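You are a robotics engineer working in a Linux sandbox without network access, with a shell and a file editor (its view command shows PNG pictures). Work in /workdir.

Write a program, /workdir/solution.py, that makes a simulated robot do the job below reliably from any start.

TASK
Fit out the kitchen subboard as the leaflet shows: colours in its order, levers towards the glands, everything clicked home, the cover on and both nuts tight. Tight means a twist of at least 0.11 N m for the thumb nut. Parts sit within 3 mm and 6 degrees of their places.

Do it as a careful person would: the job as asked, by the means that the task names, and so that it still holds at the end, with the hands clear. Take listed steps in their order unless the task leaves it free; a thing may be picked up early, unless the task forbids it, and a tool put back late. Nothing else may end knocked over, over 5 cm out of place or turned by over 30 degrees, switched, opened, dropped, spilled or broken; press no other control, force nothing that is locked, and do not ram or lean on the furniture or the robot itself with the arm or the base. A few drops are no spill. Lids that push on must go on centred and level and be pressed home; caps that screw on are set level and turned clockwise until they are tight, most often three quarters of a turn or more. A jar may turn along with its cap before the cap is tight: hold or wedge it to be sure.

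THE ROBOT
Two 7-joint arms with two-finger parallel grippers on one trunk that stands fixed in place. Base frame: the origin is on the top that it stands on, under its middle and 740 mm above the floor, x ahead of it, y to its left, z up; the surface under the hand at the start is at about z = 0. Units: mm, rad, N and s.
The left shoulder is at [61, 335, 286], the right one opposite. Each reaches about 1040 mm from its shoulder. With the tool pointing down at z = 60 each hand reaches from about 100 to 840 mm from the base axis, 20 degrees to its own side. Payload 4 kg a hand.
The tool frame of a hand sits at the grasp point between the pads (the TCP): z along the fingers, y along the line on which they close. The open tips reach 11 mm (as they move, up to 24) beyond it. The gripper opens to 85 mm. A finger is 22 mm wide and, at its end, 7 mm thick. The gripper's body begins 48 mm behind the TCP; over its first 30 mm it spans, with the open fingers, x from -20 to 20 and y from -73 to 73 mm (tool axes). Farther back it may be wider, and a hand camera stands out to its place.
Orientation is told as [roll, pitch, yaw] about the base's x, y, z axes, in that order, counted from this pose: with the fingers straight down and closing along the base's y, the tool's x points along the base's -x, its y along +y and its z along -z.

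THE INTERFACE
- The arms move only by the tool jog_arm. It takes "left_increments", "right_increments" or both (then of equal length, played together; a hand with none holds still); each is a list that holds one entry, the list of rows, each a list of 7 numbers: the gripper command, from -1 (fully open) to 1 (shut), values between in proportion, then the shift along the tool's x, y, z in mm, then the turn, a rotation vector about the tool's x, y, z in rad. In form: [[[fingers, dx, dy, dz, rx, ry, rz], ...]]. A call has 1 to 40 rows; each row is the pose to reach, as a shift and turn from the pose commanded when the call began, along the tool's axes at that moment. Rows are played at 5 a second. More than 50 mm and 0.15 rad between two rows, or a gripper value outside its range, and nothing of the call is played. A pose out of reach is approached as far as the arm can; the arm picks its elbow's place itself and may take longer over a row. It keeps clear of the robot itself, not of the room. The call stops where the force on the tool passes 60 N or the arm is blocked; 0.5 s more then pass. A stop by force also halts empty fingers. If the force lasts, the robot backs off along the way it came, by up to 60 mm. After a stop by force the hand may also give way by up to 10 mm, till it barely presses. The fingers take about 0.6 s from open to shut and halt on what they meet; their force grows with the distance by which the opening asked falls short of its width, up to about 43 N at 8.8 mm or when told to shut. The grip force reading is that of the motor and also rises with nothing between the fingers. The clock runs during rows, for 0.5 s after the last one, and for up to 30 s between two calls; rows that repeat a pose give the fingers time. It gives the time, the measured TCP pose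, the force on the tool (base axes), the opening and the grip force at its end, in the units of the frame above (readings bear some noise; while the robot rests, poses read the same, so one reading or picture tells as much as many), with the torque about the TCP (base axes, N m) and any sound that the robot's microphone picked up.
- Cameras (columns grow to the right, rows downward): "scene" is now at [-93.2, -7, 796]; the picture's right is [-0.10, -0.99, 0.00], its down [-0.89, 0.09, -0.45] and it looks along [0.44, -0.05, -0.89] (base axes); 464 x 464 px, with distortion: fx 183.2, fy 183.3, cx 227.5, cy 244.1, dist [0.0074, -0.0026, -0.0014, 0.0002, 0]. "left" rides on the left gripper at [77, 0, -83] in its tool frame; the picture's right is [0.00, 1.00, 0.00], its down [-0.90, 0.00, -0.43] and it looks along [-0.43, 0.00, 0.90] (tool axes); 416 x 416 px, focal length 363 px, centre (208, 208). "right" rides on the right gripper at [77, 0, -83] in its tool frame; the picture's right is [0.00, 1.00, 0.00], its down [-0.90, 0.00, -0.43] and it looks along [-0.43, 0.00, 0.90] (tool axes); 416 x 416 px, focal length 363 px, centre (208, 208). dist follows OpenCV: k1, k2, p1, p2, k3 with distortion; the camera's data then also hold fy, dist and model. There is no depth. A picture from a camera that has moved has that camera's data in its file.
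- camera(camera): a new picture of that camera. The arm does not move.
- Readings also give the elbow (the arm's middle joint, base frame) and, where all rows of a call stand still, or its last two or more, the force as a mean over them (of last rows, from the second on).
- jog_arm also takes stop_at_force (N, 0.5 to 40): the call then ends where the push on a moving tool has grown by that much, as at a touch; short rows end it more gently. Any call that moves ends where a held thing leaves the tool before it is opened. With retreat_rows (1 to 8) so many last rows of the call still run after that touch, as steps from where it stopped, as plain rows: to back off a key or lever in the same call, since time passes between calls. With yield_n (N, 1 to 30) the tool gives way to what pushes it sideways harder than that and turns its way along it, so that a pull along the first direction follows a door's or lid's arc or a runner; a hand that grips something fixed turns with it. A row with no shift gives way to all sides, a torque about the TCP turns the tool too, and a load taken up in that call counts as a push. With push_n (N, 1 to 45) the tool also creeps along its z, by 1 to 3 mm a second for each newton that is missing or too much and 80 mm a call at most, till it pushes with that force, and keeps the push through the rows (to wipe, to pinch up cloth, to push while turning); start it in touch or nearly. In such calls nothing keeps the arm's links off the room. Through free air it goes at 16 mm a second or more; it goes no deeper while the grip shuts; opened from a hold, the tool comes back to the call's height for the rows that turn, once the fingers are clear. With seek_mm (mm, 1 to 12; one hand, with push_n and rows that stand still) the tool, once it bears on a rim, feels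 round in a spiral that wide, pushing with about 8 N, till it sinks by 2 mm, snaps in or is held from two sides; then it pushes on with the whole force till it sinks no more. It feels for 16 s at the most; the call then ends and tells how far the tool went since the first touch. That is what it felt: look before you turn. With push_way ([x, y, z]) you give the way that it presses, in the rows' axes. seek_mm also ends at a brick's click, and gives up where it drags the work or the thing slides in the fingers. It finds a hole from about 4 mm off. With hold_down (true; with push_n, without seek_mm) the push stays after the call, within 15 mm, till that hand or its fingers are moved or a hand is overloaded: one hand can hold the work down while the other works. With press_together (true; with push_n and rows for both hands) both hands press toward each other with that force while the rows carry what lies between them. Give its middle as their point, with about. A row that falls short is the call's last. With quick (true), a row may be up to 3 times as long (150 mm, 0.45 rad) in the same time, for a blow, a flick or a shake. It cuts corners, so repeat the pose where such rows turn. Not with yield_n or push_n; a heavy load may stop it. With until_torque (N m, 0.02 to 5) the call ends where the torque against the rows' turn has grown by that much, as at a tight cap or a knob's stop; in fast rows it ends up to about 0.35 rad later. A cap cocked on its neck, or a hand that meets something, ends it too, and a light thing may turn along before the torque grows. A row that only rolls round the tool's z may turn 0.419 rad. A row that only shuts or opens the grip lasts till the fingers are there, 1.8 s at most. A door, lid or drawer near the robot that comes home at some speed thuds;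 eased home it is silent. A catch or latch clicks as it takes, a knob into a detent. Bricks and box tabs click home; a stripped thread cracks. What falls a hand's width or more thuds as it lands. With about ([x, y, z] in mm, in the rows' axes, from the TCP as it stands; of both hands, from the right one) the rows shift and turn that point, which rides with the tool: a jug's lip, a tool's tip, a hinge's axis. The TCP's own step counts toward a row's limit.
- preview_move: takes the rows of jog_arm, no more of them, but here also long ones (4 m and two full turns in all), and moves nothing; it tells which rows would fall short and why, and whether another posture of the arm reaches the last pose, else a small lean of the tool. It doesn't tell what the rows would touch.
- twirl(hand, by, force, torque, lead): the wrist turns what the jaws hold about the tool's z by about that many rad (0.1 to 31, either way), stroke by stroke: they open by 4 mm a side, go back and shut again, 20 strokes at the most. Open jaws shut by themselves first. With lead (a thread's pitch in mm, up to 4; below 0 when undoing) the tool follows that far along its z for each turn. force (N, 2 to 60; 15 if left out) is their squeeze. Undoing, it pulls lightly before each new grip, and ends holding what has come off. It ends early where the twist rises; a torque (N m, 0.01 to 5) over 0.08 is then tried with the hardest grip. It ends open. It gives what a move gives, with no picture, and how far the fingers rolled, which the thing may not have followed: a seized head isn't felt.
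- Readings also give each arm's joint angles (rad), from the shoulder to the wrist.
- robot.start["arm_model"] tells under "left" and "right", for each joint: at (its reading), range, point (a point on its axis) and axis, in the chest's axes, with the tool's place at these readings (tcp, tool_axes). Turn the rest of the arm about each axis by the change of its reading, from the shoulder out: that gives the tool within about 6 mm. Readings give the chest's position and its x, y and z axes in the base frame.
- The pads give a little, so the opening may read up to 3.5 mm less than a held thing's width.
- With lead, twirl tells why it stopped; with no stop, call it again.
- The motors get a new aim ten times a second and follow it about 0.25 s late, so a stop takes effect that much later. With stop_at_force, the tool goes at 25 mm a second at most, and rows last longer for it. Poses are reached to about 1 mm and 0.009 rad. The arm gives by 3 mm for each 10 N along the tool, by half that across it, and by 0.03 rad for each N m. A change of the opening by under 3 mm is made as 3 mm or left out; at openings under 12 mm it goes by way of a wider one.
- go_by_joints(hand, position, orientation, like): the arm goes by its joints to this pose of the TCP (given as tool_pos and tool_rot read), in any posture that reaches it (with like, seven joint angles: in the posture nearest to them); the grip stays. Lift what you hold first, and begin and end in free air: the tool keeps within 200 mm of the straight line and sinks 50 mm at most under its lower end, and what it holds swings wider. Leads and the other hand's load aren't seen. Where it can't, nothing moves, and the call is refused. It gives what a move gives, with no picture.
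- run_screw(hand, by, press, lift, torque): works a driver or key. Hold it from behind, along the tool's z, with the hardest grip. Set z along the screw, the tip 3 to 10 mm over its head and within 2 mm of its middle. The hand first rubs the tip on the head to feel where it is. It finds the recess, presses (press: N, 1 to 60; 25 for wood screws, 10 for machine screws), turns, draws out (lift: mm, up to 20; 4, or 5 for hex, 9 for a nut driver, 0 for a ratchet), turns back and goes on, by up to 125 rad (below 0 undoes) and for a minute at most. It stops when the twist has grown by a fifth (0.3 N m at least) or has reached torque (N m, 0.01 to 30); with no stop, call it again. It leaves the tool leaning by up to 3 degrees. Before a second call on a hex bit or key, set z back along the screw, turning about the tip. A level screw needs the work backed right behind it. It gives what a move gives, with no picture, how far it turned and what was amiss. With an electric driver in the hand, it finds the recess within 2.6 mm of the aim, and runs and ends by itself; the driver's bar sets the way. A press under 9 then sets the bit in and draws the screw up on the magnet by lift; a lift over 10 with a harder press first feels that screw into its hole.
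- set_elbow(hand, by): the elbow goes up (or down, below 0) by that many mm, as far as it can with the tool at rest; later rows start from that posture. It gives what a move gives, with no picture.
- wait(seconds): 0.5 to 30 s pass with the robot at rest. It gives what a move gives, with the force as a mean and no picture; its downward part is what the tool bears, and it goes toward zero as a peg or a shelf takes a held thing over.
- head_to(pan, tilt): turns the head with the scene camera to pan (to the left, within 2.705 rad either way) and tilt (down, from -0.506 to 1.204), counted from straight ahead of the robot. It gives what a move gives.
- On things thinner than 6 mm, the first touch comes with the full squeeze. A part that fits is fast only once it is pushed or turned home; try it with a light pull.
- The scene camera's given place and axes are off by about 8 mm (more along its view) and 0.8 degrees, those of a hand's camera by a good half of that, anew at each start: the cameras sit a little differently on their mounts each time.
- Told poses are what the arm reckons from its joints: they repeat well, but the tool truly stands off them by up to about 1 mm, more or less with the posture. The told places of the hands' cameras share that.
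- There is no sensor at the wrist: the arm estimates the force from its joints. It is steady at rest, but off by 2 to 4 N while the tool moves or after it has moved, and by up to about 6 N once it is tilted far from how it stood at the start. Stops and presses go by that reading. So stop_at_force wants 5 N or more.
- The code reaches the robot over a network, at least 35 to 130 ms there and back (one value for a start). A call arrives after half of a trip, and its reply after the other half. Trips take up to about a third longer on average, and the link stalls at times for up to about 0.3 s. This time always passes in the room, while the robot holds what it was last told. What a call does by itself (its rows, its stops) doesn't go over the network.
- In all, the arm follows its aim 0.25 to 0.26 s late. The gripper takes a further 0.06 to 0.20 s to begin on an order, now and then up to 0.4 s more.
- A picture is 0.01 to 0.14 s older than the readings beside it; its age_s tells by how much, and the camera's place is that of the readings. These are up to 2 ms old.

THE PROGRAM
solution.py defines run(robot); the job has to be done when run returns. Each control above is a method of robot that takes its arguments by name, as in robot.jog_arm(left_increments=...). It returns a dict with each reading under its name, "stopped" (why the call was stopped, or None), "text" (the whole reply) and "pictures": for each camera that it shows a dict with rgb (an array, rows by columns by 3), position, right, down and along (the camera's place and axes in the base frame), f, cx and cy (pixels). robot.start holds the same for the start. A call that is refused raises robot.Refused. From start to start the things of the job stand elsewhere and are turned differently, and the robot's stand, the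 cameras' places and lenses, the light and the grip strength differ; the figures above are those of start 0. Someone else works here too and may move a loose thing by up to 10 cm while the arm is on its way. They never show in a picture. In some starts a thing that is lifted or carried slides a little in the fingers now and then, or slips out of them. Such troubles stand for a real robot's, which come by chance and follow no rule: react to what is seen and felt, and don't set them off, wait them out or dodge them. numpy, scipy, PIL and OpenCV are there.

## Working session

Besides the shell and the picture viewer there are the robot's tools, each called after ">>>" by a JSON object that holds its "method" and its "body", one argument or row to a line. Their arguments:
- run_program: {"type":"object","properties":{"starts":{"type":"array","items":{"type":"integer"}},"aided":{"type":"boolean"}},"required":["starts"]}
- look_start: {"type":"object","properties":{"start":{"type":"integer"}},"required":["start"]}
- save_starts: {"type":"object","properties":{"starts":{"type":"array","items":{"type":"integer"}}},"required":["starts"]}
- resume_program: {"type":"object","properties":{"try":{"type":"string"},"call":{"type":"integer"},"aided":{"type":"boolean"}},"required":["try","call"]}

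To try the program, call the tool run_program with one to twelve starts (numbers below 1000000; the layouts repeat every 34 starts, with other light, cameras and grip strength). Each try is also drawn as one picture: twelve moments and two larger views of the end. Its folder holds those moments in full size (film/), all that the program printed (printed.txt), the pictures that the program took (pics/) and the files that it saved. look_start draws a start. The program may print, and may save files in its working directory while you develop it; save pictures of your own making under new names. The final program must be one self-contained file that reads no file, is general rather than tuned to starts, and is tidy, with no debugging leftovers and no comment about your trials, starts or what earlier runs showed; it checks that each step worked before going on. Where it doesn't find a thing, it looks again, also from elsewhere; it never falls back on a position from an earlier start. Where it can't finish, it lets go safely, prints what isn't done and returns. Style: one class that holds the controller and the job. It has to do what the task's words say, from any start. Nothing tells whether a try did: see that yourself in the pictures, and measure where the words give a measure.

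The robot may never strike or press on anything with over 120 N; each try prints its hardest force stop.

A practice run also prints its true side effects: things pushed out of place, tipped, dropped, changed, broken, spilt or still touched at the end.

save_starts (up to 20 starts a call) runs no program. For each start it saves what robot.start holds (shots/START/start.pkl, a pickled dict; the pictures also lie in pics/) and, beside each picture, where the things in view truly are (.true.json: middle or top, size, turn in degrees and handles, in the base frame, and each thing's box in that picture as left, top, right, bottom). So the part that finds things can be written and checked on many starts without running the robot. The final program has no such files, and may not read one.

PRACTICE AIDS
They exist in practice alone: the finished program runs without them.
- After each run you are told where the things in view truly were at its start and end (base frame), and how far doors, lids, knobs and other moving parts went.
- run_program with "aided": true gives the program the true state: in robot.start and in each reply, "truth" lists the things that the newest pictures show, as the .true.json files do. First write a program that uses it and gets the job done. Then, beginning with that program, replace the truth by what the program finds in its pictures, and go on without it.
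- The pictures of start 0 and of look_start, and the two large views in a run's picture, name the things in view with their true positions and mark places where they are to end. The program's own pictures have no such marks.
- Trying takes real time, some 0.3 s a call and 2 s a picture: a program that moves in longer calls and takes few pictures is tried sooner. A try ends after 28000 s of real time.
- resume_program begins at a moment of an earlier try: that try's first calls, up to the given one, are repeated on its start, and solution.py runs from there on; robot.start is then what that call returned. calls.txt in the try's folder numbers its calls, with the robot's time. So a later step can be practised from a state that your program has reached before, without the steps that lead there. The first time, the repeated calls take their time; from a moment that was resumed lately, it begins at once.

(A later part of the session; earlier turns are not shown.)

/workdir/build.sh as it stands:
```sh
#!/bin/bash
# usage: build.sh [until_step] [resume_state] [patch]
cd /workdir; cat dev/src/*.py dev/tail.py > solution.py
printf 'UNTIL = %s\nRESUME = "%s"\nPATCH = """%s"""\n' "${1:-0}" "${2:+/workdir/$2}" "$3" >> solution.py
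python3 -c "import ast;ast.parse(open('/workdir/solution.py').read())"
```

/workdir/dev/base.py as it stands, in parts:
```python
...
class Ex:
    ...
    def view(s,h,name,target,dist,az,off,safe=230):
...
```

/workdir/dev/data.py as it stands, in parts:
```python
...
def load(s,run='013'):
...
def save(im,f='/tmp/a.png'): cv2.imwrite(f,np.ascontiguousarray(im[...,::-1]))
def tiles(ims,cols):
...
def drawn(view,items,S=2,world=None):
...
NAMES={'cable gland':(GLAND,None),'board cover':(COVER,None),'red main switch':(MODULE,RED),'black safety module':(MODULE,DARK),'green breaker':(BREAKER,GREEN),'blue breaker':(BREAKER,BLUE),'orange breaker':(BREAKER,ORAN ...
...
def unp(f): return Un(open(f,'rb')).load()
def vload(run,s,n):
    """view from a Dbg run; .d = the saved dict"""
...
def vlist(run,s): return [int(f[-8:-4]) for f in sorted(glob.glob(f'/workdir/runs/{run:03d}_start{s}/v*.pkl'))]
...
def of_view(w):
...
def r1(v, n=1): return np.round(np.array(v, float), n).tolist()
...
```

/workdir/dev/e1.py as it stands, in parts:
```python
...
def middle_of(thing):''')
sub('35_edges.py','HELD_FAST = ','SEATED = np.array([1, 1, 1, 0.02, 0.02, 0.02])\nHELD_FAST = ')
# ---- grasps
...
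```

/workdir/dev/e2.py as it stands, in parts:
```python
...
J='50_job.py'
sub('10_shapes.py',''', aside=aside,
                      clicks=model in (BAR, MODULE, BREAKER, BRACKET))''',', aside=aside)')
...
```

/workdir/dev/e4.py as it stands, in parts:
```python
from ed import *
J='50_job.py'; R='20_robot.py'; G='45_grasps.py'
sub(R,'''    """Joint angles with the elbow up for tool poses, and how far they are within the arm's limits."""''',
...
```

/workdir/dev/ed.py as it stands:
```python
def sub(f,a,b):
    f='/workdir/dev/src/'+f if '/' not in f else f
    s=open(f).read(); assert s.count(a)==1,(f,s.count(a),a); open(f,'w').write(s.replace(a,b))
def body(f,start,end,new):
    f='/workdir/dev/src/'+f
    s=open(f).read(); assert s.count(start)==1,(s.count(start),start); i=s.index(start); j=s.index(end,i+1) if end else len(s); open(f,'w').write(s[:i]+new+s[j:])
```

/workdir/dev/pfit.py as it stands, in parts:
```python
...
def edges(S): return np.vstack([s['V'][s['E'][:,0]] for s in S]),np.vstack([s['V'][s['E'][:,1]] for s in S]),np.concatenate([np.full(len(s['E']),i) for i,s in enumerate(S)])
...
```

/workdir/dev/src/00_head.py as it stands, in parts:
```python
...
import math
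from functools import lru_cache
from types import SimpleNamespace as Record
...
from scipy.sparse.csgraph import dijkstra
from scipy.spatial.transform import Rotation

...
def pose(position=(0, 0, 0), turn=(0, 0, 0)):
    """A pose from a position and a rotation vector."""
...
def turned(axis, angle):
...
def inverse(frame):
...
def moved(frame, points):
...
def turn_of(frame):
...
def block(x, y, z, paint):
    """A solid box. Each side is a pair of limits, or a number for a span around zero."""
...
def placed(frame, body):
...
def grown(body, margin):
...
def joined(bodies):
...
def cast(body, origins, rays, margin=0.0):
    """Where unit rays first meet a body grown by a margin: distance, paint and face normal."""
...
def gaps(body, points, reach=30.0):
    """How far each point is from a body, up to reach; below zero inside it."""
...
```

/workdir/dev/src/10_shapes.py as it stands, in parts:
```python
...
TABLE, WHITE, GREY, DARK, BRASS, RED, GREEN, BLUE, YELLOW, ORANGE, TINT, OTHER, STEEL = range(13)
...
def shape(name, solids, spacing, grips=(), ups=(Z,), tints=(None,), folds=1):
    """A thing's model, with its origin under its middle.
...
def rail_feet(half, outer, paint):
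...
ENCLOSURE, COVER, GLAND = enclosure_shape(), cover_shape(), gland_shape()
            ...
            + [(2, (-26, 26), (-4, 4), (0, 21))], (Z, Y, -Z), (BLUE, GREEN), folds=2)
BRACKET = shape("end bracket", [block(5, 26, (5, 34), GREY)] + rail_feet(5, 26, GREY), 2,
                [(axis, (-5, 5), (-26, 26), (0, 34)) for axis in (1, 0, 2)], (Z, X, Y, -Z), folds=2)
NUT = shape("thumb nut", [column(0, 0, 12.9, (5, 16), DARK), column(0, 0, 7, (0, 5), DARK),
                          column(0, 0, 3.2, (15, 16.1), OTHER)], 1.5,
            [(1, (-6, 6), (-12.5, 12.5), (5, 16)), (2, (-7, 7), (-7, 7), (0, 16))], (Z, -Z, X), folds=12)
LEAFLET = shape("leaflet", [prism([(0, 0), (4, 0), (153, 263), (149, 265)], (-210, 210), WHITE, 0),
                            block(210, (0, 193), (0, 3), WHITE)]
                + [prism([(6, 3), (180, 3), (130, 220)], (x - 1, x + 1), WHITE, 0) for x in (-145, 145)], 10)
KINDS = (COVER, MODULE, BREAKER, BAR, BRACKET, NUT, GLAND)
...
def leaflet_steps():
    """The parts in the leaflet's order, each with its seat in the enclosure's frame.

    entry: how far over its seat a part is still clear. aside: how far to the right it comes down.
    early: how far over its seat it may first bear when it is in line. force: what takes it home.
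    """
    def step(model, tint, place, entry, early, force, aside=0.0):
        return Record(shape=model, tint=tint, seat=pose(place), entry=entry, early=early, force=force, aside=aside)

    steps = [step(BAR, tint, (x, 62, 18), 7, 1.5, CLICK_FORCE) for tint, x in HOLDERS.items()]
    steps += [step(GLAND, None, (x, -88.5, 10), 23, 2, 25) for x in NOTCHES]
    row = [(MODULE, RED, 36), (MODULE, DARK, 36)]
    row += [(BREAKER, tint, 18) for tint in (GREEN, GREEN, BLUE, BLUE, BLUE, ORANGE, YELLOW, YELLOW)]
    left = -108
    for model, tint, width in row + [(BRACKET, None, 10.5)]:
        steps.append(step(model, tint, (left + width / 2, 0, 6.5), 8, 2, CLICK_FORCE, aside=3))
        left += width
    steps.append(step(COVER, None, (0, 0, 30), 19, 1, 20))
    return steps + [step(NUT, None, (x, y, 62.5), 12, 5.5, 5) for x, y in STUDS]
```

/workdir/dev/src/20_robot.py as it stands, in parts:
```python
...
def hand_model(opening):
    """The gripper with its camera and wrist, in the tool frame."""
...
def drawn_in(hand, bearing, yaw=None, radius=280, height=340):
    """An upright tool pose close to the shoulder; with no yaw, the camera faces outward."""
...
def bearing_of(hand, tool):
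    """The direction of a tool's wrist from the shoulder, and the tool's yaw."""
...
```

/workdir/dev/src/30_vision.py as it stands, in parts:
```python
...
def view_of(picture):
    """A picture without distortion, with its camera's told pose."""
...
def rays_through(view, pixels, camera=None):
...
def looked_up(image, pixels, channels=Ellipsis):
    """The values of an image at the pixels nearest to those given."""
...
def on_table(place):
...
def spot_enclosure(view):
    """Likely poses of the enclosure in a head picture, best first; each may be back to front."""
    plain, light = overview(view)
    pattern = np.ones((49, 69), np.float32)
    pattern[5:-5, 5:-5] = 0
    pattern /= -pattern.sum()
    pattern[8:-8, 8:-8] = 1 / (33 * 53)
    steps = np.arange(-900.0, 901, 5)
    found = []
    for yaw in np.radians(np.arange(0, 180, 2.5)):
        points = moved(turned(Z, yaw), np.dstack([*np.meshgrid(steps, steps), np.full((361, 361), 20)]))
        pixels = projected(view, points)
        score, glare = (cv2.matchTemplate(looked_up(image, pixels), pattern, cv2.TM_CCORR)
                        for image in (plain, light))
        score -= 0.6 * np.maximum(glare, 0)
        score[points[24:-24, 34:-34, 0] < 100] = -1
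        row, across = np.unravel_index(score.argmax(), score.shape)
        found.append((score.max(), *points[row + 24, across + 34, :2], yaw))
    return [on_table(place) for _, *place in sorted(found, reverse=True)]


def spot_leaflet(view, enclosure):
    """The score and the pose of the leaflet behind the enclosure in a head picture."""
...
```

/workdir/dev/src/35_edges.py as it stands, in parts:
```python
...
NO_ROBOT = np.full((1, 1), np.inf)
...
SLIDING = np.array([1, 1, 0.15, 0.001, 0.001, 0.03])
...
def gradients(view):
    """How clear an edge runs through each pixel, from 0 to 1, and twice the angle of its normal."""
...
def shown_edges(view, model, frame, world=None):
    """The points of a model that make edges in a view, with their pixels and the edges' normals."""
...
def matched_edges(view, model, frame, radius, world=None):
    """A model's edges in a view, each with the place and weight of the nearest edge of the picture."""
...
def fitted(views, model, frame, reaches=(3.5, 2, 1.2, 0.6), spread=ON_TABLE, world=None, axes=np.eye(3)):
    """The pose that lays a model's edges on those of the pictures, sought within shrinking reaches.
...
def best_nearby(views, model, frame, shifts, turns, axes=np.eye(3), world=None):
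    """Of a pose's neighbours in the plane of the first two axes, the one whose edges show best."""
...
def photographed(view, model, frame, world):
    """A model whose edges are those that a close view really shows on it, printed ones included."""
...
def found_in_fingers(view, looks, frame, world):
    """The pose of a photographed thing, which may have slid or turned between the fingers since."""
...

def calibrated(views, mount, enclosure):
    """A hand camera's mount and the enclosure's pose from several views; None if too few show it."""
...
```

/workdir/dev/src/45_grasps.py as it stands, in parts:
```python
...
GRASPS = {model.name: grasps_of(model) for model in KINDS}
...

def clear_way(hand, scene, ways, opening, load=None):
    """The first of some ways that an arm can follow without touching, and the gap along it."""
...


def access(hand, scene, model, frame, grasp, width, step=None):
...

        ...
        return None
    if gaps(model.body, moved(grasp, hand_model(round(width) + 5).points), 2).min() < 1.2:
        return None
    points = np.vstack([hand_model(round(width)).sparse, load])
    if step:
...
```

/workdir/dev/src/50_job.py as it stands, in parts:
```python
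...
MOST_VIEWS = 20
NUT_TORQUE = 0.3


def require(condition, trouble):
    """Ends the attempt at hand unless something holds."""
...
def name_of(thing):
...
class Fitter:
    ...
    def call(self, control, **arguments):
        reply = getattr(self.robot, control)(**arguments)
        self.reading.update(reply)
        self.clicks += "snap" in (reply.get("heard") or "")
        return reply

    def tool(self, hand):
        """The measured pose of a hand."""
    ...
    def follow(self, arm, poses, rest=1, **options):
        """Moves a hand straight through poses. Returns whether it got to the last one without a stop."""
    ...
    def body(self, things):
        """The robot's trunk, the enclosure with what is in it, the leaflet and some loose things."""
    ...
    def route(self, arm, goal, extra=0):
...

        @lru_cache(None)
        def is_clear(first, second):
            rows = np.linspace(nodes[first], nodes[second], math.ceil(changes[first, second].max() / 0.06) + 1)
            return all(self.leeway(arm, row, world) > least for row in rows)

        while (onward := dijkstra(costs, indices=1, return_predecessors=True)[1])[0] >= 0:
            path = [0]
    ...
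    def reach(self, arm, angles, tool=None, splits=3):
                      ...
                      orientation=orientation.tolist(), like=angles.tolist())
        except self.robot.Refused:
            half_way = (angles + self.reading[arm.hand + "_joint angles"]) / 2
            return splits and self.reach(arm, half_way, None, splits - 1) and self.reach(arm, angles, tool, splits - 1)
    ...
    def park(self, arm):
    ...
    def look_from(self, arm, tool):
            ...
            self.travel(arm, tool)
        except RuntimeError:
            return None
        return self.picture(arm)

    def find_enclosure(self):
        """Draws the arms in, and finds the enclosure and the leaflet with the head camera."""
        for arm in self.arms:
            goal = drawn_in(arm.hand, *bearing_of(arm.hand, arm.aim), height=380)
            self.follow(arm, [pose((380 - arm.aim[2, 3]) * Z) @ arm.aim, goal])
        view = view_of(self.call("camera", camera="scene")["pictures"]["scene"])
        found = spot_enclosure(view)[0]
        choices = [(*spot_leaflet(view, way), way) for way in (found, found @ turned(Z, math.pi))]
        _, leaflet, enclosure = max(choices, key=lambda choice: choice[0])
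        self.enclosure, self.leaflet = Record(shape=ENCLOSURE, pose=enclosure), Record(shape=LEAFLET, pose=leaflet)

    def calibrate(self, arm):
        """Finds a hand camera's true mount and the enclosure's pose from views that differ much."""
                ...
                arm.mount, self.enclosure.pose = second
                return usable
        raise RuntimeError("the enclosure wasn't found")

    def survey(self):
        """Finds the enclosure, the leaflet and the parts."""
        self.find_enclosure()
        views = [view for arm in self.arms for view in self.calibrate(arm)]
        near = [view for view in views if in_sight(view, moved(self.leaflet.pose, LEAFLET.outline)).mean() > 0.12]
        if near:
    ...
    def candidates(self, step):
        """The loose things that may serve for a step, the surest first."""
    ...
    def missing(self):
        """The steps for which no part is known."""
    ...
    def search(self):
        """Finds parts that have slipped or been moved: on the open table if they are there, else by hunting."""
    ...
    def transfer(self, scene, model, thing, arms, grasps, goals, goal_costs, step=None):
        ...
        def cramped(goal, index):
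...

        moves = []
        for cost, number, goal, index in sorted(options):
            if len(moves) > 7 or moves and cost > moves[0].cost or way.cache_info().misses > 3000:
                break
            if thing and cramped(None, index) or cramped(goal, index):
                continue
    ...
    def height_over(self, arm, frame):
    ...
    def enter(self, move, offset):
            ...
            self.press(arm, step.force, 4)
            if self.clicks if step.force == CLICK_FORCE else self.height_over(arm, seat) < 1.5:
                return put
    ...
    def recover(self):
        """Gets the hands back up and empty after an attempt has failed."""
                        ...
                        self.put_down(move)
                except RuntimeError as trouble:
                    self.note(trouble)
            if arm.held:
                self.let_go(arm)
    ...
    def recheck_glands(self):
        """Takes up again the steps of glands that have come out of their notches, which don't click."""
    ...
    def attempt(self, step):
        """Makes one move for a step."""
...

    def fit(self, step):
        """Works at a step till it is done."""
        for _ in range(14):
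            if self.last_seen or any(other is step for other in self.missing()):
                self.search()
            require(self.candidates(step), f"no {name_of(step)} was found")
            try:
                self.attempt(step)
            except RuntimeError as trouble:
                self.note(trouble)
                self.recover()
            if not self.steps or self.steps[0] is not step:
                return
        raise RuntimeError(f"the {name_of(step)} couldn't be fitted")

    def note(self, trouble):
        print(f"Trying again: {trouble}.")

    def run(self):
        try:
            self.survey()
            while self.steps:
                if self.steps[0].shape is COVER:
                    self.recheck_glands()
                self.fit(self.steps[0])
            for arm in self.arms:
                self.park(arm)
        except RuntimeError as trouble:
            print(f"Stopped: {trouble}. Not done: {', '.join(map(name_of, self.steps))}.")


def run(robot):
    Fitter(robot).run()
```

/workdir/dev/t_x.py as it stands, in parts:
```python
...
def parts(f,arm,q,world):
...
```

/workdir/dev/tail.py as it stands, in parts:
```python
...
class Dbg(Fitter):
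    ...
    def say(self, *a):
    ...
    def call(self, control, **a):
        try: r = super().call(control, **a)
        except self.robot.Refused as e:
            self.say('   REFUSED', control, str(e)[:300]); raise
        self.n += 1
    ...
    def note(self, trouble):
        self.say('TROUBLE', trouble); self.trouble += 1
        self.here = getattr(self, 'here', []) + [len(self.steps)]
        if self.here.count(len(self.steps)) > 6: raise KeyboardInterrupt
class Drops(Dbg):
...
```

```bash
cd /workdir/dev; export OMP_NUM_THREADS=1; cat > mk_held.py <<'E'
from data import *
cases=[]
for run in (18,19):
  for D in sorted(glob.glob(f'/workdir/runs/{run:03d}_start*')):
    s=int(D.split('start')[1]); first=None
    for n in vlist(run,s):
        d=unp(D+f'/v{n:04d}.pkl'); h=d['held']
        if not h: first=None; continue
        if h.looks is None: first=n; k=0; cases.append(dict(run=run,s=s,name=name_of(h),ns=[n]))
        elif first is not None and len(cases[-1]['ns'])<3: cases[-1]['ns'].append(n)
pickle.dump(cases,open('held_cases.pk','wb')); print(len(cases))
E
python3 mk_held.py
cat > t_fingers.py <<'E'
from data import *
cases=pickle.load(open('held_cases.pk','rb')); part=int(sys.argv[1]); rng=np.random.default_rng(part)
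if len(sys.argv)>2: exec(open(sys.argv[2]).read())
def setup(w):
    f=of_view(w); h=w.d['held']
    world=joined([grown(placed(w.tool,hand_model(round(h.width)).fingers),.7),f.body(f.loose)])
    w.robot=NO_ROBOT; return world
def truth(w,m,h):
    ts=[t for t in w.d.get('truth') or [] if math.dist(t['centre'],m)<16 and NAMES.get(t['name'],(0,))[0] is h.shape]
    return moved(inverse(w.tool),ts[0]['centre']) if ts else None
res=[]
for c in cases[part::2]:
    if len(c['ns'])<2: continue
    ws=[vload(c['run'],c['s'],n) for n in c['ns']]; worlds=[setup(w) for w in ws]; h=ws[1].d['held']; base=h.pose
    looks=photographed(ws[0],h.shape,ws[0].tool@base,worlds[0]); t0=truth(ws[0],moved(ws[0].tool@base,h.shape.middle),h); m0=moved(base,h.shape.middle)
    for w,world in list(zip(ws,worlds))[1:]:
        fr=inverse(w.tool)@found_in_fingers(w,looks,w.tool@base,world); sh=moved(fr,h.shape.middle)-m0; tn=np.degrees(turn_of(fr@inverse(base)))[1]
        t=truth(w,moved(w.tool@base,h.shape.middle),h); ts=None if t is None else t-(m0 if t0 is None else t0)
        if np.linalg.norm(sh)>.8 or abs(tn)>1 or ts is not None and t0 is not None and np.linalg.norm(ts[[0,2]])>1.5: print(f"{c['run']}:{c['s']}:{w.file}",c['name'],len(looks.edges[0]),'est',r1(sh[[0,2]]),r1(tn),'true',None if ts is None else r1(ts[[0,2]]),'' if t0 is not None else '(abs)')
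        # made-up slide: start from a wrong pose
        k=rng.uniform(.3,1); off=pose((k*rng.uniform(-5,5),0,-k*rng.uniform(0,8)),Y*k*rng.uniform(-.15,.15))
        g=inverse(w.tool)@found_in_fingers(w,looks,w.tool@off@fr,world)
        e=moved(g,h.shape.middle)-moved(fr,h.shape.middle); res.append((h.shape.name,abs(e[0]),abs(e[2]),abs(np.degrees(turn_of(g@inverse(fr)))[1])))
pickle.dump(res,open(f'/tmp/res{part}.pk','wb'))
E
cat > t_fingers.sh <<'E'
cd /workdir/dev; export OMP_NUM_THREADS=1
python3 t_fingers.py 0 $1 > /tmp/o0 & python3 t_fingers.py 1 $1 > /tmp/o1; wait; [ -z "$Q" ] && sort /tmp/o0 /tmp/o1 | sed 's/\.0\b//g; s/, /,/g'
python3 - <<'P'
import pickle,numpy as np
r=sum((pickle.load(open(f'/tmp/res{k}.pk','rb')) for k in (0,1)),[])
for n in sorted({x[0] for x in r}):
    a=np.array([x[1:] for x in r if x[0]==n]); print(n,len(a),'median',np.median(a,0).round(2),'bad',((a[:,0]>1.2)|(a[:,1]>1.5)|(a[:,2]>2.5)).sum(),'gross',((a[:,0]>4)|(a[:,1]>4)|(a[:,2]>7)).sum())
P
E
time bash t_fingers.sh
```

```text
384
18:12:427 blue breaker 934 est [0,0] -0 true [-1.3,-1] 
18:12:511 end bracket 1324 est [0,0] -0 true [1.7,0.2] 
18:2:278 black module 1225 est [-0.2,1.4] -1.6 true [0.2,1.7] 
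18:2:443 blue breaker 957 est [0.1,3.9] 0.1 true [0.6,3.7] 
18:2:445 blue breaker 957 est [0.2,3.9] 0.2 true [0.2,4] 
18:2:85 blue bar 1064 est [-0.4,2.3] -0.3 true [1,2.4] 
18:2:87 blue bar 1064 est [-0,1.9] 0.1 true [0.8,2.5] 
18:7:325 black module 1209 est [2.2,3] 1.5 true [2,3.9] 
18:7:327 black module 1209 est [3.2,3.9] 2.2 true [2.9,4.6] 
18:7:372 green breaker 1061 est [0.2,5.1] 0.1 true [0.3,4.7] 
18:7:609 cover 450 est [-0.4,5.6] 1.9 true [-0.1,7.1] 
18:7:611 cover 450 est [-0.3,5.8] 2 true [0.9,6.5] 
18:7:76 blue bar 1302 est [-0.8,1.9] -7.9 true None (abs)
18:7:80 blue bar 1302 est [-0.4,1.7] -6.6 true None (abs)
19:10:398 black module 920 est [0.1,6.2] 0.2 true [-0.5,6.2] 
19:10:400 black module 920 est [0.1,6.2] 0.3 true [-0.7,5.9] 
19:10:591 orange breaker 822 est [2.2,3.4] 3.4 true [1.5,3.2] 
19:10:593 orange breaker 822 est [2.1,3.6] 3.6 true [1.9,3.1] 
19:10:730 cover 505 est [0.4,4.6] 0.2 true [-0.6,6.6] 
19:10:732 cover 505 est [-0.4,4.8] -0.7 true [0.2,5.1] 
19:11:281 red module 1183 est [0,0] -0 true [1.6,0.2] 
19:11:283 red module 1183 est [0,0] -0 true [1.8,-0.4] 
19:13:284 black module 1165 est [2.4,3.2] 1.4 true [1.5,3.9] 
19:13:286 black module 1165 est [2.4,3.3] 1.5 true [1.8,3.8] 
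19:13:345 blue breaker 1210 est [7.3,12.5] -21.5 true [0.2,0.1] 
19:13:541 yellow breaker 1067 est [6.6,14.7] -22.1 true [0.5,0.3] 
19:13:740 end bracket 1108 est [0.6,2.6] 1 true [1.1,3.5] 
19:14:279 red module 774 est [-0.6,2.7] 4 true [-0.1,3.3] 
19:14:556 yellow breaker 1026 est [0,2.6] -0.3 true [-0.2,2.5] 
19:14:558 yellow breaker 1026 est [0,2.6] -0.2 true [-0,2.2] 
19:14:579 yellow breaker 1030 est [8.1,13.9] -20.7 true [0.7,-0.4] 
19:14:656 end bracket 1329 est [-0.3,3.7] -1.1 true [-0.4,4] 
19:14:658 end bracket 1329 est [-0,-0] 0 true [-0.7,4.1] 
19:14:681 cover 527 est [1.9,5.1] 0.6 true [-1.1,5.9] 
19:14:683 cover 527 est [1.3,4.8] 0.5 true [-0.9,6.1] 
19:15:467 yellow breaker 1226 est [6.9,13.8] -21.4 true [-0.7,0] 
19:18:392 black module 1020 est [0,-0] 0 true [-1.7,-0.3] 
19:18:394 black module 1020 est [0,0] -0 true [-1.9,0] 
19:18:558 yellow breaker 979 est [8.3,13.4] -21.3 true [0.8,0.2] 
19:40:457 blue breaker 877 est [0,-0] -0 true [-1.4,0.6] 
19:40:548 yellow breaker 1138 est [9.2,6.5] -22.4 true [-0.3,0.4] 
19:42:439 black module 1036 est [0.1,4.4] 0.3 true [-0.9,4.4] 
19:42:84 blue bar 1088 est [-0.1,1.1] -1.7 true [-0.1,0.5] 
bar 100 median [0.13 0.14 0.16] bad 5 gross 1
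breaker 223 median [0.06 0.05 0.07] bad 11 gross 3
cover 24 median [0.44 0.11 0.1 ] bad 7 gross 0
end bracket 39 median [0.22 0.4  0.34] bad 13 gross 6
gland 108 median [0.24 0.3  0.29] bad 20 gross 6
module 79 median [0.03 0.04 0.06] bad 0 gross 0
thumb nut 54 median [0.5  0.62 0.26] bad 6 gross 0
real	2m43.329s
user	5m9.342s
sys	0m12.268s
```

```bash
cd /workdir/dev; cat > /tmp/var1.py <<'E'
from scipy.spatial import cKDTree
def photographed(view, model, frame, world):
    camera, (strength, double) = inverse(frame) @ view.camera, gradients(view)
    pixels = np.argwhere(strength > 0.3)[:, ::-1]
    ranges, _, facing = cast(model.body, camera[:3, 3], rays_through(view, pixels, camera), 0.5)
    outline = shown_edges(view, model, frame)
    beside = np.linalg.norm(pixels[:, None] - outline.pixels, axis=2).min(1) < 5
    some = np.random.default_rng(0).permutation(np.nonzero((ranges < 1e5) & (beside | (facing @ frame[2, :3] > 0.5)))[0])[:1500]
    pixels, ranges = pixels[some], ranges[some, None]
    angles = looked_up(double, pixels) / 2
    points, beside = (camera[:3, 3] + ranges * rays_through(view, spots, camera)
                      for spots in (pixels, pixels + np.c_[-np.sin(angles), np.cos(angles)]))
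    ways = (beside - points) / np.linalg.norm(beside - points, axis=1)[:, None]
    looks = Record(**vars(model) | {"edges": (points, ways), "photographed": True})
    edges = matched_edges(view, looks, frame, 1.5, world)
    sharp = edges.weights > 0.3
    ranges = np.linalg.norm(edges.points - camera[:3, 3], axis=1)[:, None]
    points = camera[:3, 3] + ranges * rays_through(view, edges.pixels + edges.offsets[:, None] * edges.normals, camera)
    looks.edges = points[sharp], edges.ways[sharp]
    return looks

def found_in_fingers(view, looks, frame, world):
    def evidence(guess):
        edges = matched_edges(view, looks, guess, 2, world)
        return (edges.weights * np.exp(-edges.offsets ** 2)) @ (0.1 + edges.normals[:, 1] ** 2)

    axes = view.tool[:3, [2, 0, 1]]
    guesses = [best_nearby([view], looks, frame, np.linspace(-reach, reach, 25), np.linspace(-turn, turn, 15), axes, world)
               for reach, turn in ((4, 0.08), (9, 0.18))]
    slid = max((fitted([view], looks, guess, (1.2, 0.8, 0.5), SLIDING, world, axes) for guess in [frame] + guesses),
               key=evidence)
    return slid if evidence(slid) > 1.25 * evidence(frame) + 5 else frame
E
bash t_fingers.sh /tmp/var1.py
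```

```text
18:12:427 blue breaker 931 est [0,0] -0 true [-1.3,-1] 
18:12:511 end bracket 1362 est [0,0] -0 true [1.7,0.2] 
18:2:278 black module 1234 est [-0.2,1.4] -1.6 true [0.2,1.7] 
18:2:443 blue breaker 809 est [-0,4.2] 0.2 true [0.6,3.7] 
18:2:445 blue breaker 809 est [0.2,4] 0.3 true [0.2,4] 
18:2:85 blue bar 1036 est [-0.4,2.3] -0.2 true [1,2.4] 
18:2:87 blue bar 1036 est [-0.1,2.1] -0 true [0.8,2.5] 
18:7:325 black module 1269 est [2.2,3] 1.5 true [2,3.9] 
18:7:327 black module 1269 est [3.2,4] 2.2 true [2.9,4.6] 
18:7:372 green breaker 1015 est [0,5.1] -0.2 true [0.3,4.7] 
18:7:609 cover 426 est [-0,5.4] 1.8 true [-0.1,7.1] 
18:7:611 cover 426 est [2.6,2.7] -0.6 true [0.9,6.5] 
18:7:76 blue bar 1295 est [-0.8,1.8] -7.7 true None (abs)
18:7:80 blue bar 1295 est [-0.4,1.7] -5.6 true None (abs)
19:10:398 black module 906 est [0.1,6.2] 0.2 true [-0.5,6.2] 
19:10:400 black module 906 est [0.1,6.3] 0.3 true [-0.7,5.9] 
19:10:591 orange breaker 829 est [2.1,3.4] 3.3 true [1.5,3.2] 
19:10:593 orange breaker 829 est [2.1,3.5] 3.5 true [1.9,3.1] 
19:10:730 cover 509 est [0.7,4.5] 0.5 true [-0.6,6.6] 
19:10:732 cover 509 est [-4.2,3.9] -1.4 true [0.2,5.1] 
19:11:281 red module 1162 est [0,0] -0 true [1.6,0.2] 
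19:11:283 red module 1162 est [0,0] -0 true [1.8,-0.4] 
19:13:284 black module 1258 est [2.5,3.2] 1.5 true [1.5,3.9] 
19:13:286 black module 1258 est [2.4,3.3] 1.6 true [1.8,3.8] 
19:13:740 end bracket 1141 est [0.7,2.5] 1.2 true [1.1,3.5] 
19:14:279 red module 863 est [-0.8,3.2] 4.2 true [-0.1,3.3] 
19:14:556 yellow breaker 950 est [-0,2.6] -0.4 true [-0.2,2.5] 
19:14:558 yellow breaker 950 est [0.1,2.6] -0.1 true [-0,2.2] 
19:14:656 end bracket 1339 est [-0.4,3.8] -1 true [-0.4,4] 
19:14:658 end bracket 1339 est [-0,-0] 0 true [-0.7,4.1] 
19:14:681 cover 537 est [-3.4,4.6] 0.5 true [-1.1,5.9] 
19:14:683 cover 537 est [-1.4,6.4] 2 true [-0.9,6.1] 
19:18:392 black module 1028 est [0,-0] 0 true [-1.7,-0.3] 
19:18:394 black module 1028 est [0,0] -0 true [-1.9,0] 
19:40:457 blue breaker 844 est [0,-0] -0 true [-1.4,0.6] 
19:42:439 black module 965 est [0,4.4] 0.1 true [-0.9,4.4] 
19:42:84 blue bar 1052 est [-0.1,1.1] -1.6 true [-0.1,0.5] 
bar 100 median [0.13 0.16 0.2 ] bad 6 gross 1
breaker 223 median [0.05 0.05 0.06] bad 0 gross 0
cover 24 median [0.2  0.16 0.1 ] bad 8 gross 2
end bracket 39 median [0.22 0.41 0.33] bad 10 gross 4
gland 108 median [0.24 0.31 0.24] bad 16 gross 2
module 79 median [0.04 0.04 0.07] bad 1 gross 0
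thumb nut 54 median [0.44 0.54 0.28] bad 6 gross 0
```

```bash
cd /workdir/dev; export OMP_NUM_THREADS=1; cat > t_false.py <<'E'
from data import *
exec(open('/tmp/var1.py').read())
cases=pickle.load(open('held_cases.pk','rb')); ims=[]
for run,s,n in [(18,7,611),(19,10,732),(19,14,683)]:
    c,=[c for c in cases if (c['run'],c['s'])==(run,s) and n in c['ns']]
    ws=[vload(run,s,n) for n in c['ns']]; h0=ws[1].d['held']
    for k,w in enumerate(ws):
        f=of_view(w); world=joined([grown(placed(w.tool,hand_model(round(h0.width)).fingers),.7),f.body(f.loose)]); w.robot=NO_ROBOT
        if k==0: looks=photographed(w,h0.shape,w.tool@h0.pose,world)
        fr=w.tool@h0.pose if k==0 else found_in_fingers(w,looks,w.tool@h0.pose,world)
        ims.append(drawn(w,[(looks,fr)],1))
save(tiles(ims,3))
E
python3 t_false.py
```

```text
(no output)
```

View /tmp/a.png

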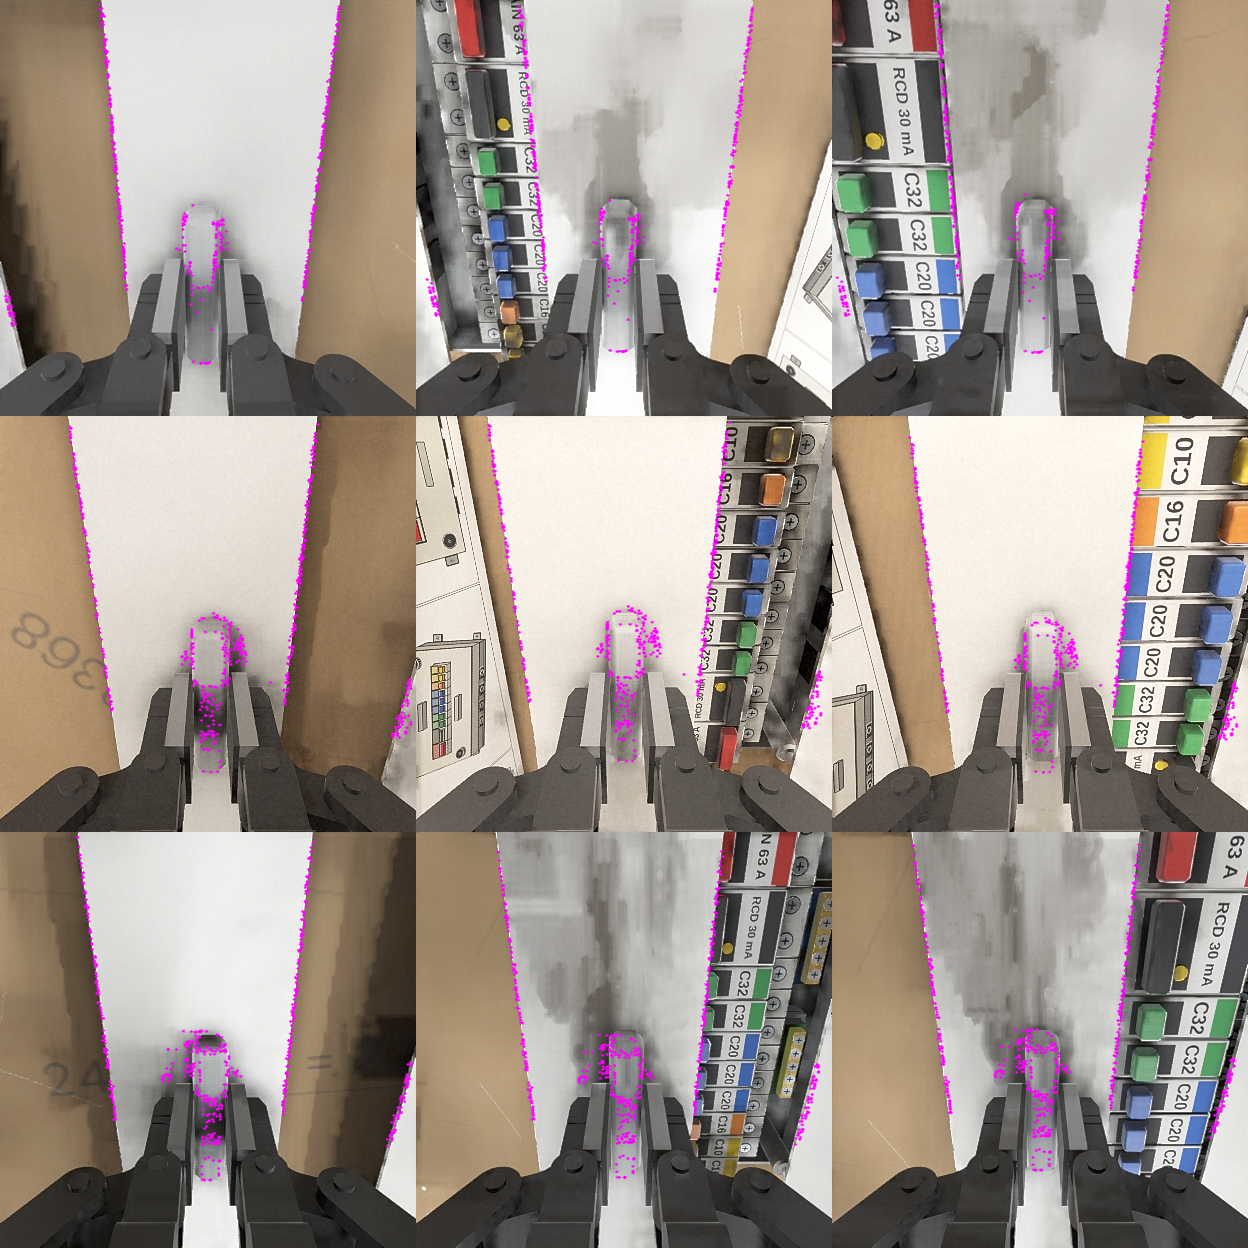

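```bash
cd /workdir/dev; sed -i 's/off=pose((k\*rng.uniform(-5,5),0,-k\*rng.uniform(0,8)),Y\*k\*rng.uniform(-.15,.15))/off=pose(w.tool[2,:3]*(1,0,1)*rng.uniform(1,8)+X*rng.normal(0,.7),Y*k*rng.uniform(-.15,.15)*(.2 if h.shape is COVER else 1))/' t_fingers.py
python3 - <<'E'
s=open('/tmp/var1.py').read()
s=s.replace('''        return (edges.weights * np.exp(-edges.offsets ** 2)) @ (0.1 + edges.normals[:, 1] ** 2)
''','''        aside = math.dist(moved(guess @ inverse(frame), view.tool[:3, 3])[:2], view.tool[:2, 3])
        return (edges.weights * np.exp(-edges.offsets ** 2)) @ (0.1 + edges.normals[:, 1] ** 2) * 0.95 ** aside
''').replace('''    slid = max(''','''    guesses += [pose(-drop * (axes * (1, 1, 0)) @ axes[2]) @ frame for drop in (2, 4, 6, 8)]
    slid = max(''')
open('/tmp/var2.py','w').write(s)
E
Q=1 bash t_fingers.sh /tmp/var1.py;  bash t_fingers.sh /tmp/var2.py | grep -v 'est \[-\?0,-\?0\].*true \[-\?1'
```

```text
bar 100 median [0.12 0.15 0.19] bad 4 gross 2
breaker 223 median [0.06 0.06 0.07] bad 0 gross 0
cover 24 median [0.53 0.14 0.09] bad 9 gross 3
end bracket 39 median [0.26 0.43 0.36] bad 12 gross 7
gland 108 median [0.23 0.3  0.25] bad 17 gross 5
module 79 median [0.03 0.04 0.06] bad 0 gross 0
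thumb nut 54 median [0.44 0.61 0.25] bad 4 gross 1
18:2:278 black module 1234 est [-0.2,1.4] -1.6 true [0.2,1.7] 
18:2:443 blue breaker 809 est [0,4.1] 0.2 true [0.6,3.7] 
18:2:445 blue breaker 809 est [0.2,4] 0.3 true [0.2,4] 
18:2:85 blue bar 1036 est [-0.3,2.2] -0.1 true [1,2.4] 
18:2:87 blue bar 1036 est [-0,1.9] 0.1 true [0.8,2.5] 
18:7:325 black module 1269 est [2.2,3] 1.4 true [2,3.9] 
18:7:327 black module 1269 est [3.2,4] 2.2 true [2.9,4.6] 
18:7:372 green breaker 1015 est [0,5.1] -0.2 true [0.3,4.7] 
18:7:609 cover 426 est [0.5,4.6] 1.2 true [-0.1,7.1] 
18:7:611 cover 426 est [0.2,5] 0.1 true [0.9,6.5] 
18:7:76 blue bar 1295 est [-0.8,1.8] -7.7 true None (abs)
18:7:80 blue bar 1295 est [-0.4,1.7] -5.6 true None (abs)
19:10:398 black module 906 est [0.1,6.2] 0.2 true [-0.5,6.2] 
19:10:400 black module 906 est [0.1,6.2] 0.3 true [-0.7,5.9] 
19:10:591 orange breaker 829 est [2.1,3.4] 3.3 true [1.5,3.2] 
19:10:593 orange breaker 829 est [2.1,3.5] 3.5 true [1.9,3.1] 
19:10:730 cover 509 est [-0,4.5] 0.1 true [-0.6,6.6] 
19:10:732 cover 509 est [-0.2,5.1] -0.4 true [0.2,5.1] 
19:13:284 black module 1258 est [2.5,3.2] 1.5 true [1.5,3.9] 
19:13:286 black module 1258 est [2.4,3.3] 1.5 true [1.8,3.8] 
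19:13:740 end bracket 1141 est [0,3.5] -1.6 true [1.1,3.5] 
19:14:279 red module 863 est [-0.8,3.2] 4.2 true [-0.1,3.3] 
19:14:556 yellow breaker 950 est [-0,2.6] -0.4 true [-0.2,2.5] 
19:14:558 yellow breaker 950 est [0,2.6] -0.2 true [-0,2.2] 
19:14:656 end bracket 1339 est [-0.4,3.8] -1 true [-0.4,4] 
19:14:658 end bracket 1339 est [-0,-0] 0 true [-0.7,4.1] 
19:14:681 cover 537 est [-0.2,4.5] 0.3 true [-1.1,5.9] 
19:14:683 cover 537 est [-0.2,4.6] 0.4 true [-0.9,6.1] 
19:42:439 black module 965 est [0,4.4] 0.1 true [-0.9,4.4] 
19:42:84 blue bar 1052 est [-0,1] -1.6 true [-0.1,0.5] 
bar 100 median [0.1  0.13 0.17] bad 5 gross 2
breaker 223 median [0.06 0.05 0.07] bad 0 gross 0
cover 24 median [0.14 0.15 0.07] bad 2 gross 0
end bracket 39 median [0.23 0.49 0.34] bad 8 gross 5
gland 108 median [0.2  0.27 0.25] bad 8 gross 1
module 79 median [0.04 0.04 0.06] bad 0 gross 0
thumb nut 54 median [0.38 0.43 0.24] bad 5 gross 1
```

```bash
cd /workdir/dev; export OMP_NUM_THREADS=1; cp -r src src_bak2; python3 - <<'E'
from data import *
for m in KINDS:
    g=GRASPS[m.name]; t=time.process_time()
    ok=[gaps(m.body,moved(p,hand_model(int(w)+5).points),2).min()>1.2 for p,w in zip(g.poses,g.widths)]
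    print(m.name,len(ok),sum(ok),round(time.process_time()-t,1))
E
```

```text
cover 10744 3316 3.6
module 34114 29416 3.0
breaker 33894 28092 3.1
bar 25818 25818 2.2
end bracket 27624 27600 1.8
thumb nut 92292 92292 5.4
gland 25828 25828 1.9
```

```bash
cd /workdir/dev; export OMP_NUM_THREADS=1; python3 - <<'E'
from ed import *
body('35_edges.py','def photographed(','def calibrated(','''def photographed(view, model, frame, world):
    """A model whose edges are those that a close view really shows on it, printed ones included.

    Marks on its steep faces are left out: they are mostly shadows, which change as it is carried.
    """
    camera, (strength, double) = inverse(frame) @ view.camera, gradients(view)
    pixels = np.argwhere(strength > 0.3)[:, ::-1]
    ranges, _, facing = cast(model.body, camera[:3, 3], rays_through(view, pixels, camera), 0.5)
    on_edge = cdist(pixels, shown_edges(view, model, frame).pixels).min(1, initial=np.inf) < 5
    lasting = (ranges < 1e5) & (on_edge | (facing @ frame[2, :3] > 0.5))
    some = np.random.default_rng(0).permutation(np.nonzero(lasting)[0])[:1500]
    pixels, ranges = pixels[some], ranges[some, None]
    angles = looked_up(double, pixels) / 2
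    points, beside = (camera[:3, 3] + ranges * rays_through(view, spots, camera)
                      for spots in (pixels, pixels + np.c_[-np.sin(angles), np.cos(angles)]))
    ways = (beside - points) / np.linalg.norm(beside - points, axis=1)[:, None]
    looks = Record(**vars(model) | {"edges": (points, ways), "photographed": True})
    edges = matched_edges(view, looks, frame, 1.5, world)
    sharp = edges.weights > 0.3
    ranges = np.linalg.norm(edges.points - camera[:3, 3], axis=1)[:, None]
    points = camera[:3, 3] + ranges * rays_through(view, edges.pixels + edges.offsets[:, None] * edges.normals, camera)
    looks.edges = points[sharp], edges.ways[sharp]
    return looks


def found_in_fingers(view, looks, frame, world):
    """The pose of a photographed thing, which may have turned between the fingers since, or slid; most likely down."""
    def evidence(guess):
        edges = matched_edges(view, looks, guess, 2, world)
        aside = math.dist(moved(guess @ inverse(frame), view.tool[:3, 3])[:2], view.tool[:2, 3])
        return (edges.weights * np.exp(-edges.offsets ** 2)) @ (0.1 + edges.normals[:, 1] ** 2) * 0.95 ** aside

    axes = view.tool[:3, [2, 0, 1]]
    guesses = [pose(-drop * axes[:, :2] @ axes[2, :2]) @ frame for drop in (0, 2, 4, 6, 8)]
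    for reach, turn in ((4, 0.08), (9, 0.18)):
        shifts, turns = np.linspace(-reach, reach, 25), np.linspace(-turn, turn, 15)
        guesses.append(best_nearby([view], looks, frame, shifts, turns, axes, world))
    slid = max((fitted([view], looks, guess, (1.2, 0.8, 0.5), SLIDING, world, axes) for guess in guesses), key=evidence)
    return slid if evidence(slid) > 1.25 * evidence(frame) + 5 else frame


''')
sub('00_head.py','from scipy.spatial.transform','from scipy.spatial.distance import cdist\nfrom scipy.spatial.transform')
sub('10_shapes.py','''                [(axis, (-5, 5), (-26, 26), (0, 34)) for axis in (1, 0, 2)], (Z, X, Y, -Z), folds=2)''',
'''                [(axis, (-5, 5), (-26, 26), (0, 34)) for axis in (1, 0)]
                + [(2, (-5, 5), (-17.8, 17.8), (5, 34)), (2, (-5, 5), (17.8, 26), (0, 34))], (Z, X, Y, -Z), folds=2)''')
sub('10_shapes.py','step(COVER, None, (0, 0, 30), 19, 1, 20)','step(COVER, None, (0, 0, 30), 19, 2, 20)')
sub('45_grasps.py','''    if gaps(model.body, moved(grasp, hand_model(round(width) + 5).points), 2).min() < 1.2:
        return None
''','')
sub('45_grasps.py','''def clear_way(''','''def is_snug(model, grasp, width):
    """Whether a hand would touch a thing anywhere but with its pads, as it shuts on it."""
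    return gaps(model.body, moved(grasp, hand_model(round(width) + 5).points), 2).min() < 1.2


def clear_way(''')
sub('50_job.py','''        moves = []
        for cost, number''','''        @lru_cache(None)
        def snug(index):
            return is_snug(model, grasps.poses[index], grasps.widths[index])

        moves = []
        for cost, number''')
sub('50_job.py','''            if thing and cramped(None, index) or cramped(goal, index):''','''            if thing and cramped(None, index) or cramped(goal, index) or not arms[number].held and snug(index):''')
sub('50_job.py','self.height_over(arm, seat) < 1.5:','self.height_over(arm, seat) < 3:')
E
cat t_plan.py; cat t_free.py | head -30
```

```text
from data import *
def firsts():
    out={}
    for D in sorted(glob.glob('/workdir/runs/0*_start*')):
        r,s=int(D.split('/')[-1][:3]),int(D.split('start')[1]); F=sorted(glob.glob(D+'/state*.pkl'))
        if r>=15 and F and os.path.exists(D+'/log.txt') and 'SURVEY' in open(D+'/log.txt').read() and int(F[0][-8:-4])<170: out[s%34]=(r,s,int(F[0][-8:-4]))
    return out
def patched(f):
    for o in f.loose: o.stray=getattr(o,'stray',False)
    f.random=np.random.default_rng(0); f.empty_places=[]; f.swing=lambda arm,tool:goto(f,arm,tool); return f
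def goto(f,arm,tool):
    r=f.route(arm,tool); q=r[-1]; sh,el,wr,t=limbs(arm.chain,q); arm.aim=tool
    f.reading.update({arm.hand+'_joint angles':q,arm.hand+'_elbow':el,arm.hand+'_tool_pos':tool[:3,3],arm.hand+'_tool_rot':Rotation.from_matrix((tool@TOOL_DOWN)[:3,:3]).as_euler('xyz')}); arm.parked=False
    return len(r)-2
tl=lambda t:round(math.degrees(math.acos(min(1,-t[2,2]))))
def play(f,s):
    out=[]; t00=time.time(); n=0
    while f.steps and ''.join(out).count('FAIL')<5:
        st=f.steps[0]; tag=' '+str(20-len(f.steps))
        for k in range(7):
            t0=time.time()
            if not f.candidates(st): out.append(tag+'none'); break
            try:
                m=f.plan(st); a=m.arm; n+=1
                a.opening=85; f.travel(a,m.take.empty[-1]); goto(f,a,m.take.loaded[-1]); a.held=Record(shape=m.thing.shape,width=m.width,pose=inverse(m.grasp)); f.travel(a,m.put.loaded[-1]); a.held=None; goto(f,a,m.put.empty[-1])
            except RuntimeError as e:
                out.append(f'{tag}FAIL({str(e)[:12]})'); tag=''
                for a in f.arms: a.held=None
                if 'no clear' in str(e): continue
                break
            odd=name_of(m.thing)!=name_of(st) or m.rough or k>1 or time.time()-t0>9 or (m.step and tl(m.put.tool)>20)
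            if odd: out.append(f"{tag}[{k}{a.hand[0]}{'R' * m.rough}{'' if name_of(m.thing)==name_of(st) else 'NB'} w{m.width} {tl(m.take.tool)}>{tl(m.put.tool)}"+(f" {time.time()-t0:.0f}s" if time.time()-t0>9 else '')+"]"); tag=''
            if m.step: f.loose=[t for t in f.loose if t is not m.thing]; break
            m.thing.pose=pose((-12 if m.rough else -2)*Z)@m.put.frame
        else: out.append('LOOP')
        f.seated.append(Record(shape=st.shape,tint=st.tint,pose=f.enclosure.pose@st.seat)); f.steps.pop(0)
    print('start',s,f'{time.time()-t00:.0f}s {n}moves',''.join(out),flush=True)
if __name__=='__main__':
  A=firsts()
  for s in map(int,sys.argv[1:]):
    if s not in A: print('no state',s); continue
    f=patched(state(*A[s])); f.steps=leaflet_steps(); f.seated=[]; play(f,s)
from t_cloud import *
from t_plan import tl
C=allcases()
def case(k):
    c=C[k]; f=state(c.run,c.s,c.ns[-1]); f.steps=leaflet_steps(); p=pickle.load(open(f'keep/p{k}.pk','rb'))
    t=Record(shape=c.model,tint=c.tint,pose=p,template=template_of(c.model,p[2,:3]),score=1,inspected=True,stray=True)
    for o in f.loose: o.stray=False
    f.loose=[o for o in f.loose if not overlap(o,t) or o.shape is not t.shape]+[t]
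    return c,f,t
if __name__=='__main__':
  for k in map(int,sys.argv[1:]):
    c,f,t=case(k); t0=time.time(); m=f.freeing(t,None)
    print(k,c.name,np.int32(moved(inverse(c.enc),middle_of(t))),'up',r1(t.pose[2,:3]),'%.0fs'%(time.time()-t0),m and (name_of(m.thing),m.arm.hand,m.rough,int(m.width),tl(m.take.tool),tl(m.put.tool),int(m.take.opening-m.width),round(m.cost),r1(m.put.frame[2,:3])),flush=True)
```

```bash
cd /workdir/dev; export OMP_NUM_THREADS=1; python3 - <<'E'
from ed import *
body('10_shapes.py','BRACKET = shape(','NUT = shape(','''BRACKET = shape("end bracket", [block(5, 26, (5, 34), GREY)] + rail_feet(5, 26, GREY), 2,
                [(axis, (-5, 5), (-26, 26), (0, 34)) for axis in (1, 0)] + [(2, (-5, 5), (-17.8, 17.8), (5, 34))]
                + [(2, (-5, 5), ends, (0, 34)) for ends in ((-26, -17.8), (17.8, 26))], (Z, X, Y, -Z), folds=2)
''')
sub('50_job.py','''NUT_TORQUE = 0.3
''','''NUT_TORQUE = 0.3
# What ends an attempt: a check that fails, or a reckoning that has nothing to go on.
TROUBLES = (RuntimeError, ValueError, IndexError)
''')
sub('50_job.py','''        reply = getattr(self.robot, control)(**arguments)
''','''        try:
            reply = getattr(self.robot, control)(**arguments)
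        except self.robot.Refused as refusal:
            raise RuntimeError(f"the robot refused {control}") from refusal
''')
sub('50_job.py','''        except self.robot.Refused:
            half_way''','''        except RuntimeError:
            half_way''')
body('50_job.py','    def find_enclosure(self):','    def calibrate(self','''    def find_enclosure(self):
        """Finds the enclosure and the leaflet with the head camera."""
        view = view_of(self.call("camera", camera="scene")["pictures"]["scene"])
        found = spot_enclosure(view)
        choices = [(*spot_leaflet(view, way), way) for way in (found, found @ turned(Z, math.pi))]
        _, leaflet, enclosure = max(choices, key=lambda choice: choice[0])
        self.enclosure, self.leaflet = Record(shape=ENCLOSURE, pose=enclosure), Record(shape=LEAFLET, pose=leaflet)

''')
sub('50_job.py','''    def survey(self):
        """Finds the enclosure, the leaflet and the parts."""
        self.find_enclosure()
        views = [view for arm in self.arms for view in self.calibrate(arm)]
''','''    def first_views(self):
        """Finds the enclosure with the head camera, turned elsewhere if need be, and then with the hands' cameras."""
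        for arm in self.arms:
            goal = drawn_in(arm.hand, *bearing_of(arm.hand, arm.aim), height=380)
            self.follow(arm, [pose((380 - arm.aim[2, 3]) * Z) @ arm.aim, goal])
        for pan in (0.3, -0.3, 0):
            try:
                self.find_enclosure()
                return [view for arm in self.arms for view in self.calibrate(arm)]
            except TROUBLES as trouble:
                self.note(trouble)
            for arm in self.arms:
                self.park(arm)
            self.call("head_to", pan=pan, tilt=1.05)
        raise RuntimeError("the enclosure wasn't found")

    def survey(self):
        """Finds the enclosure, the leaflet and the parts."""
        views = self.first_views()
''')
sub('50_job.py','''                return usable
        raise RuntimeError("the enclosure wasn't found")''','''                return usable
        raise RuntimeError(f"the {arm.hand} camera didn't find the enclosure")''')
sub('30_vision.py','''"""Likely poses of the enclosure in a head picture, best first; each may be back to front."""''','''"""The pose of the enclosure in a head picture; it may be back to front."""''')
sub('30_vision.py','''    return [on_table(place) for _, *place in sorted(found, reverse=True)]''','''    return on_table(max(found)[1:])''')
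sub('50_job.py','''                except RuntimeError as trouble:
                    self.note(trouble)
            if arm.held:''','''                except TROUBLES as trouble:
                    self.note(trouble)
            if arm.held:''')
body('50_job.py','    def fit(self, step):','    def note(self','''    def fit(self, step):
        """Works at a step till it is done."""
        searches = 0
        for _ in range(20):
            try:
                if self.last_seen or any(other is step for other in self.missing()):
                    self.search()
                searches += not self.candidates(step)
                require(self.candidates(step), f"no {name_of(step)} was found")
                self.attempt(step)
            except TROUBLES as trouble:
                self.note(trouble)
                self.recover()
            if not self.steps or self.steps[0] is not step:
                return
            require(searches < 2, f"no {name_of(step)} was found")
        raise RuntimeError(f"the {name_of(step)} couldn't be fitted")

''')
body('50_job.py','    def run(self):','def run(robot)','''    def run(self):
        try:
            self.survey()
            while self.steps:
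                if self.steps[0].shape is COVER:
                    self.recheck_glands()
                self.fit(self.steps[0])
        except TROUBLES as trouble:
            print(f"Stopped: {trouble}. Not done: {', '.join(map(name_of, self.steps))}.")
        for arm in self.arms if self.enclosure else ():
            with suppress(*TROUBLES):
                self.park(arm)


''')
sub('00_head.py','from functools','from contextlib import suppress\nfrom functools')
s=open('tail.py').read().replace('''        except self.robot.Refused as e:
            self.say('   REFUSED', control, str(e)[:300]); raise''','''        except RuntimeError as e:
            self.say('   REFUSED', control, str(e.__cause__)[:300]); raise''').replace("        self.say('TROUBLE', trouble); self.trouble += 1\n","        self.say('TROUBLE', trouble); self.trouble += 1\n        if not isinstance(trouble, RuntimeError): self.say('  ' + ''.join(traceback.format_tb(trouble.__traceback__))); print('BUG', repr(trouble))\n")
open('tail.py','w').write(s)
E
cd ..; ./build.sh 0 "" drops
```

```text
(no output)
```

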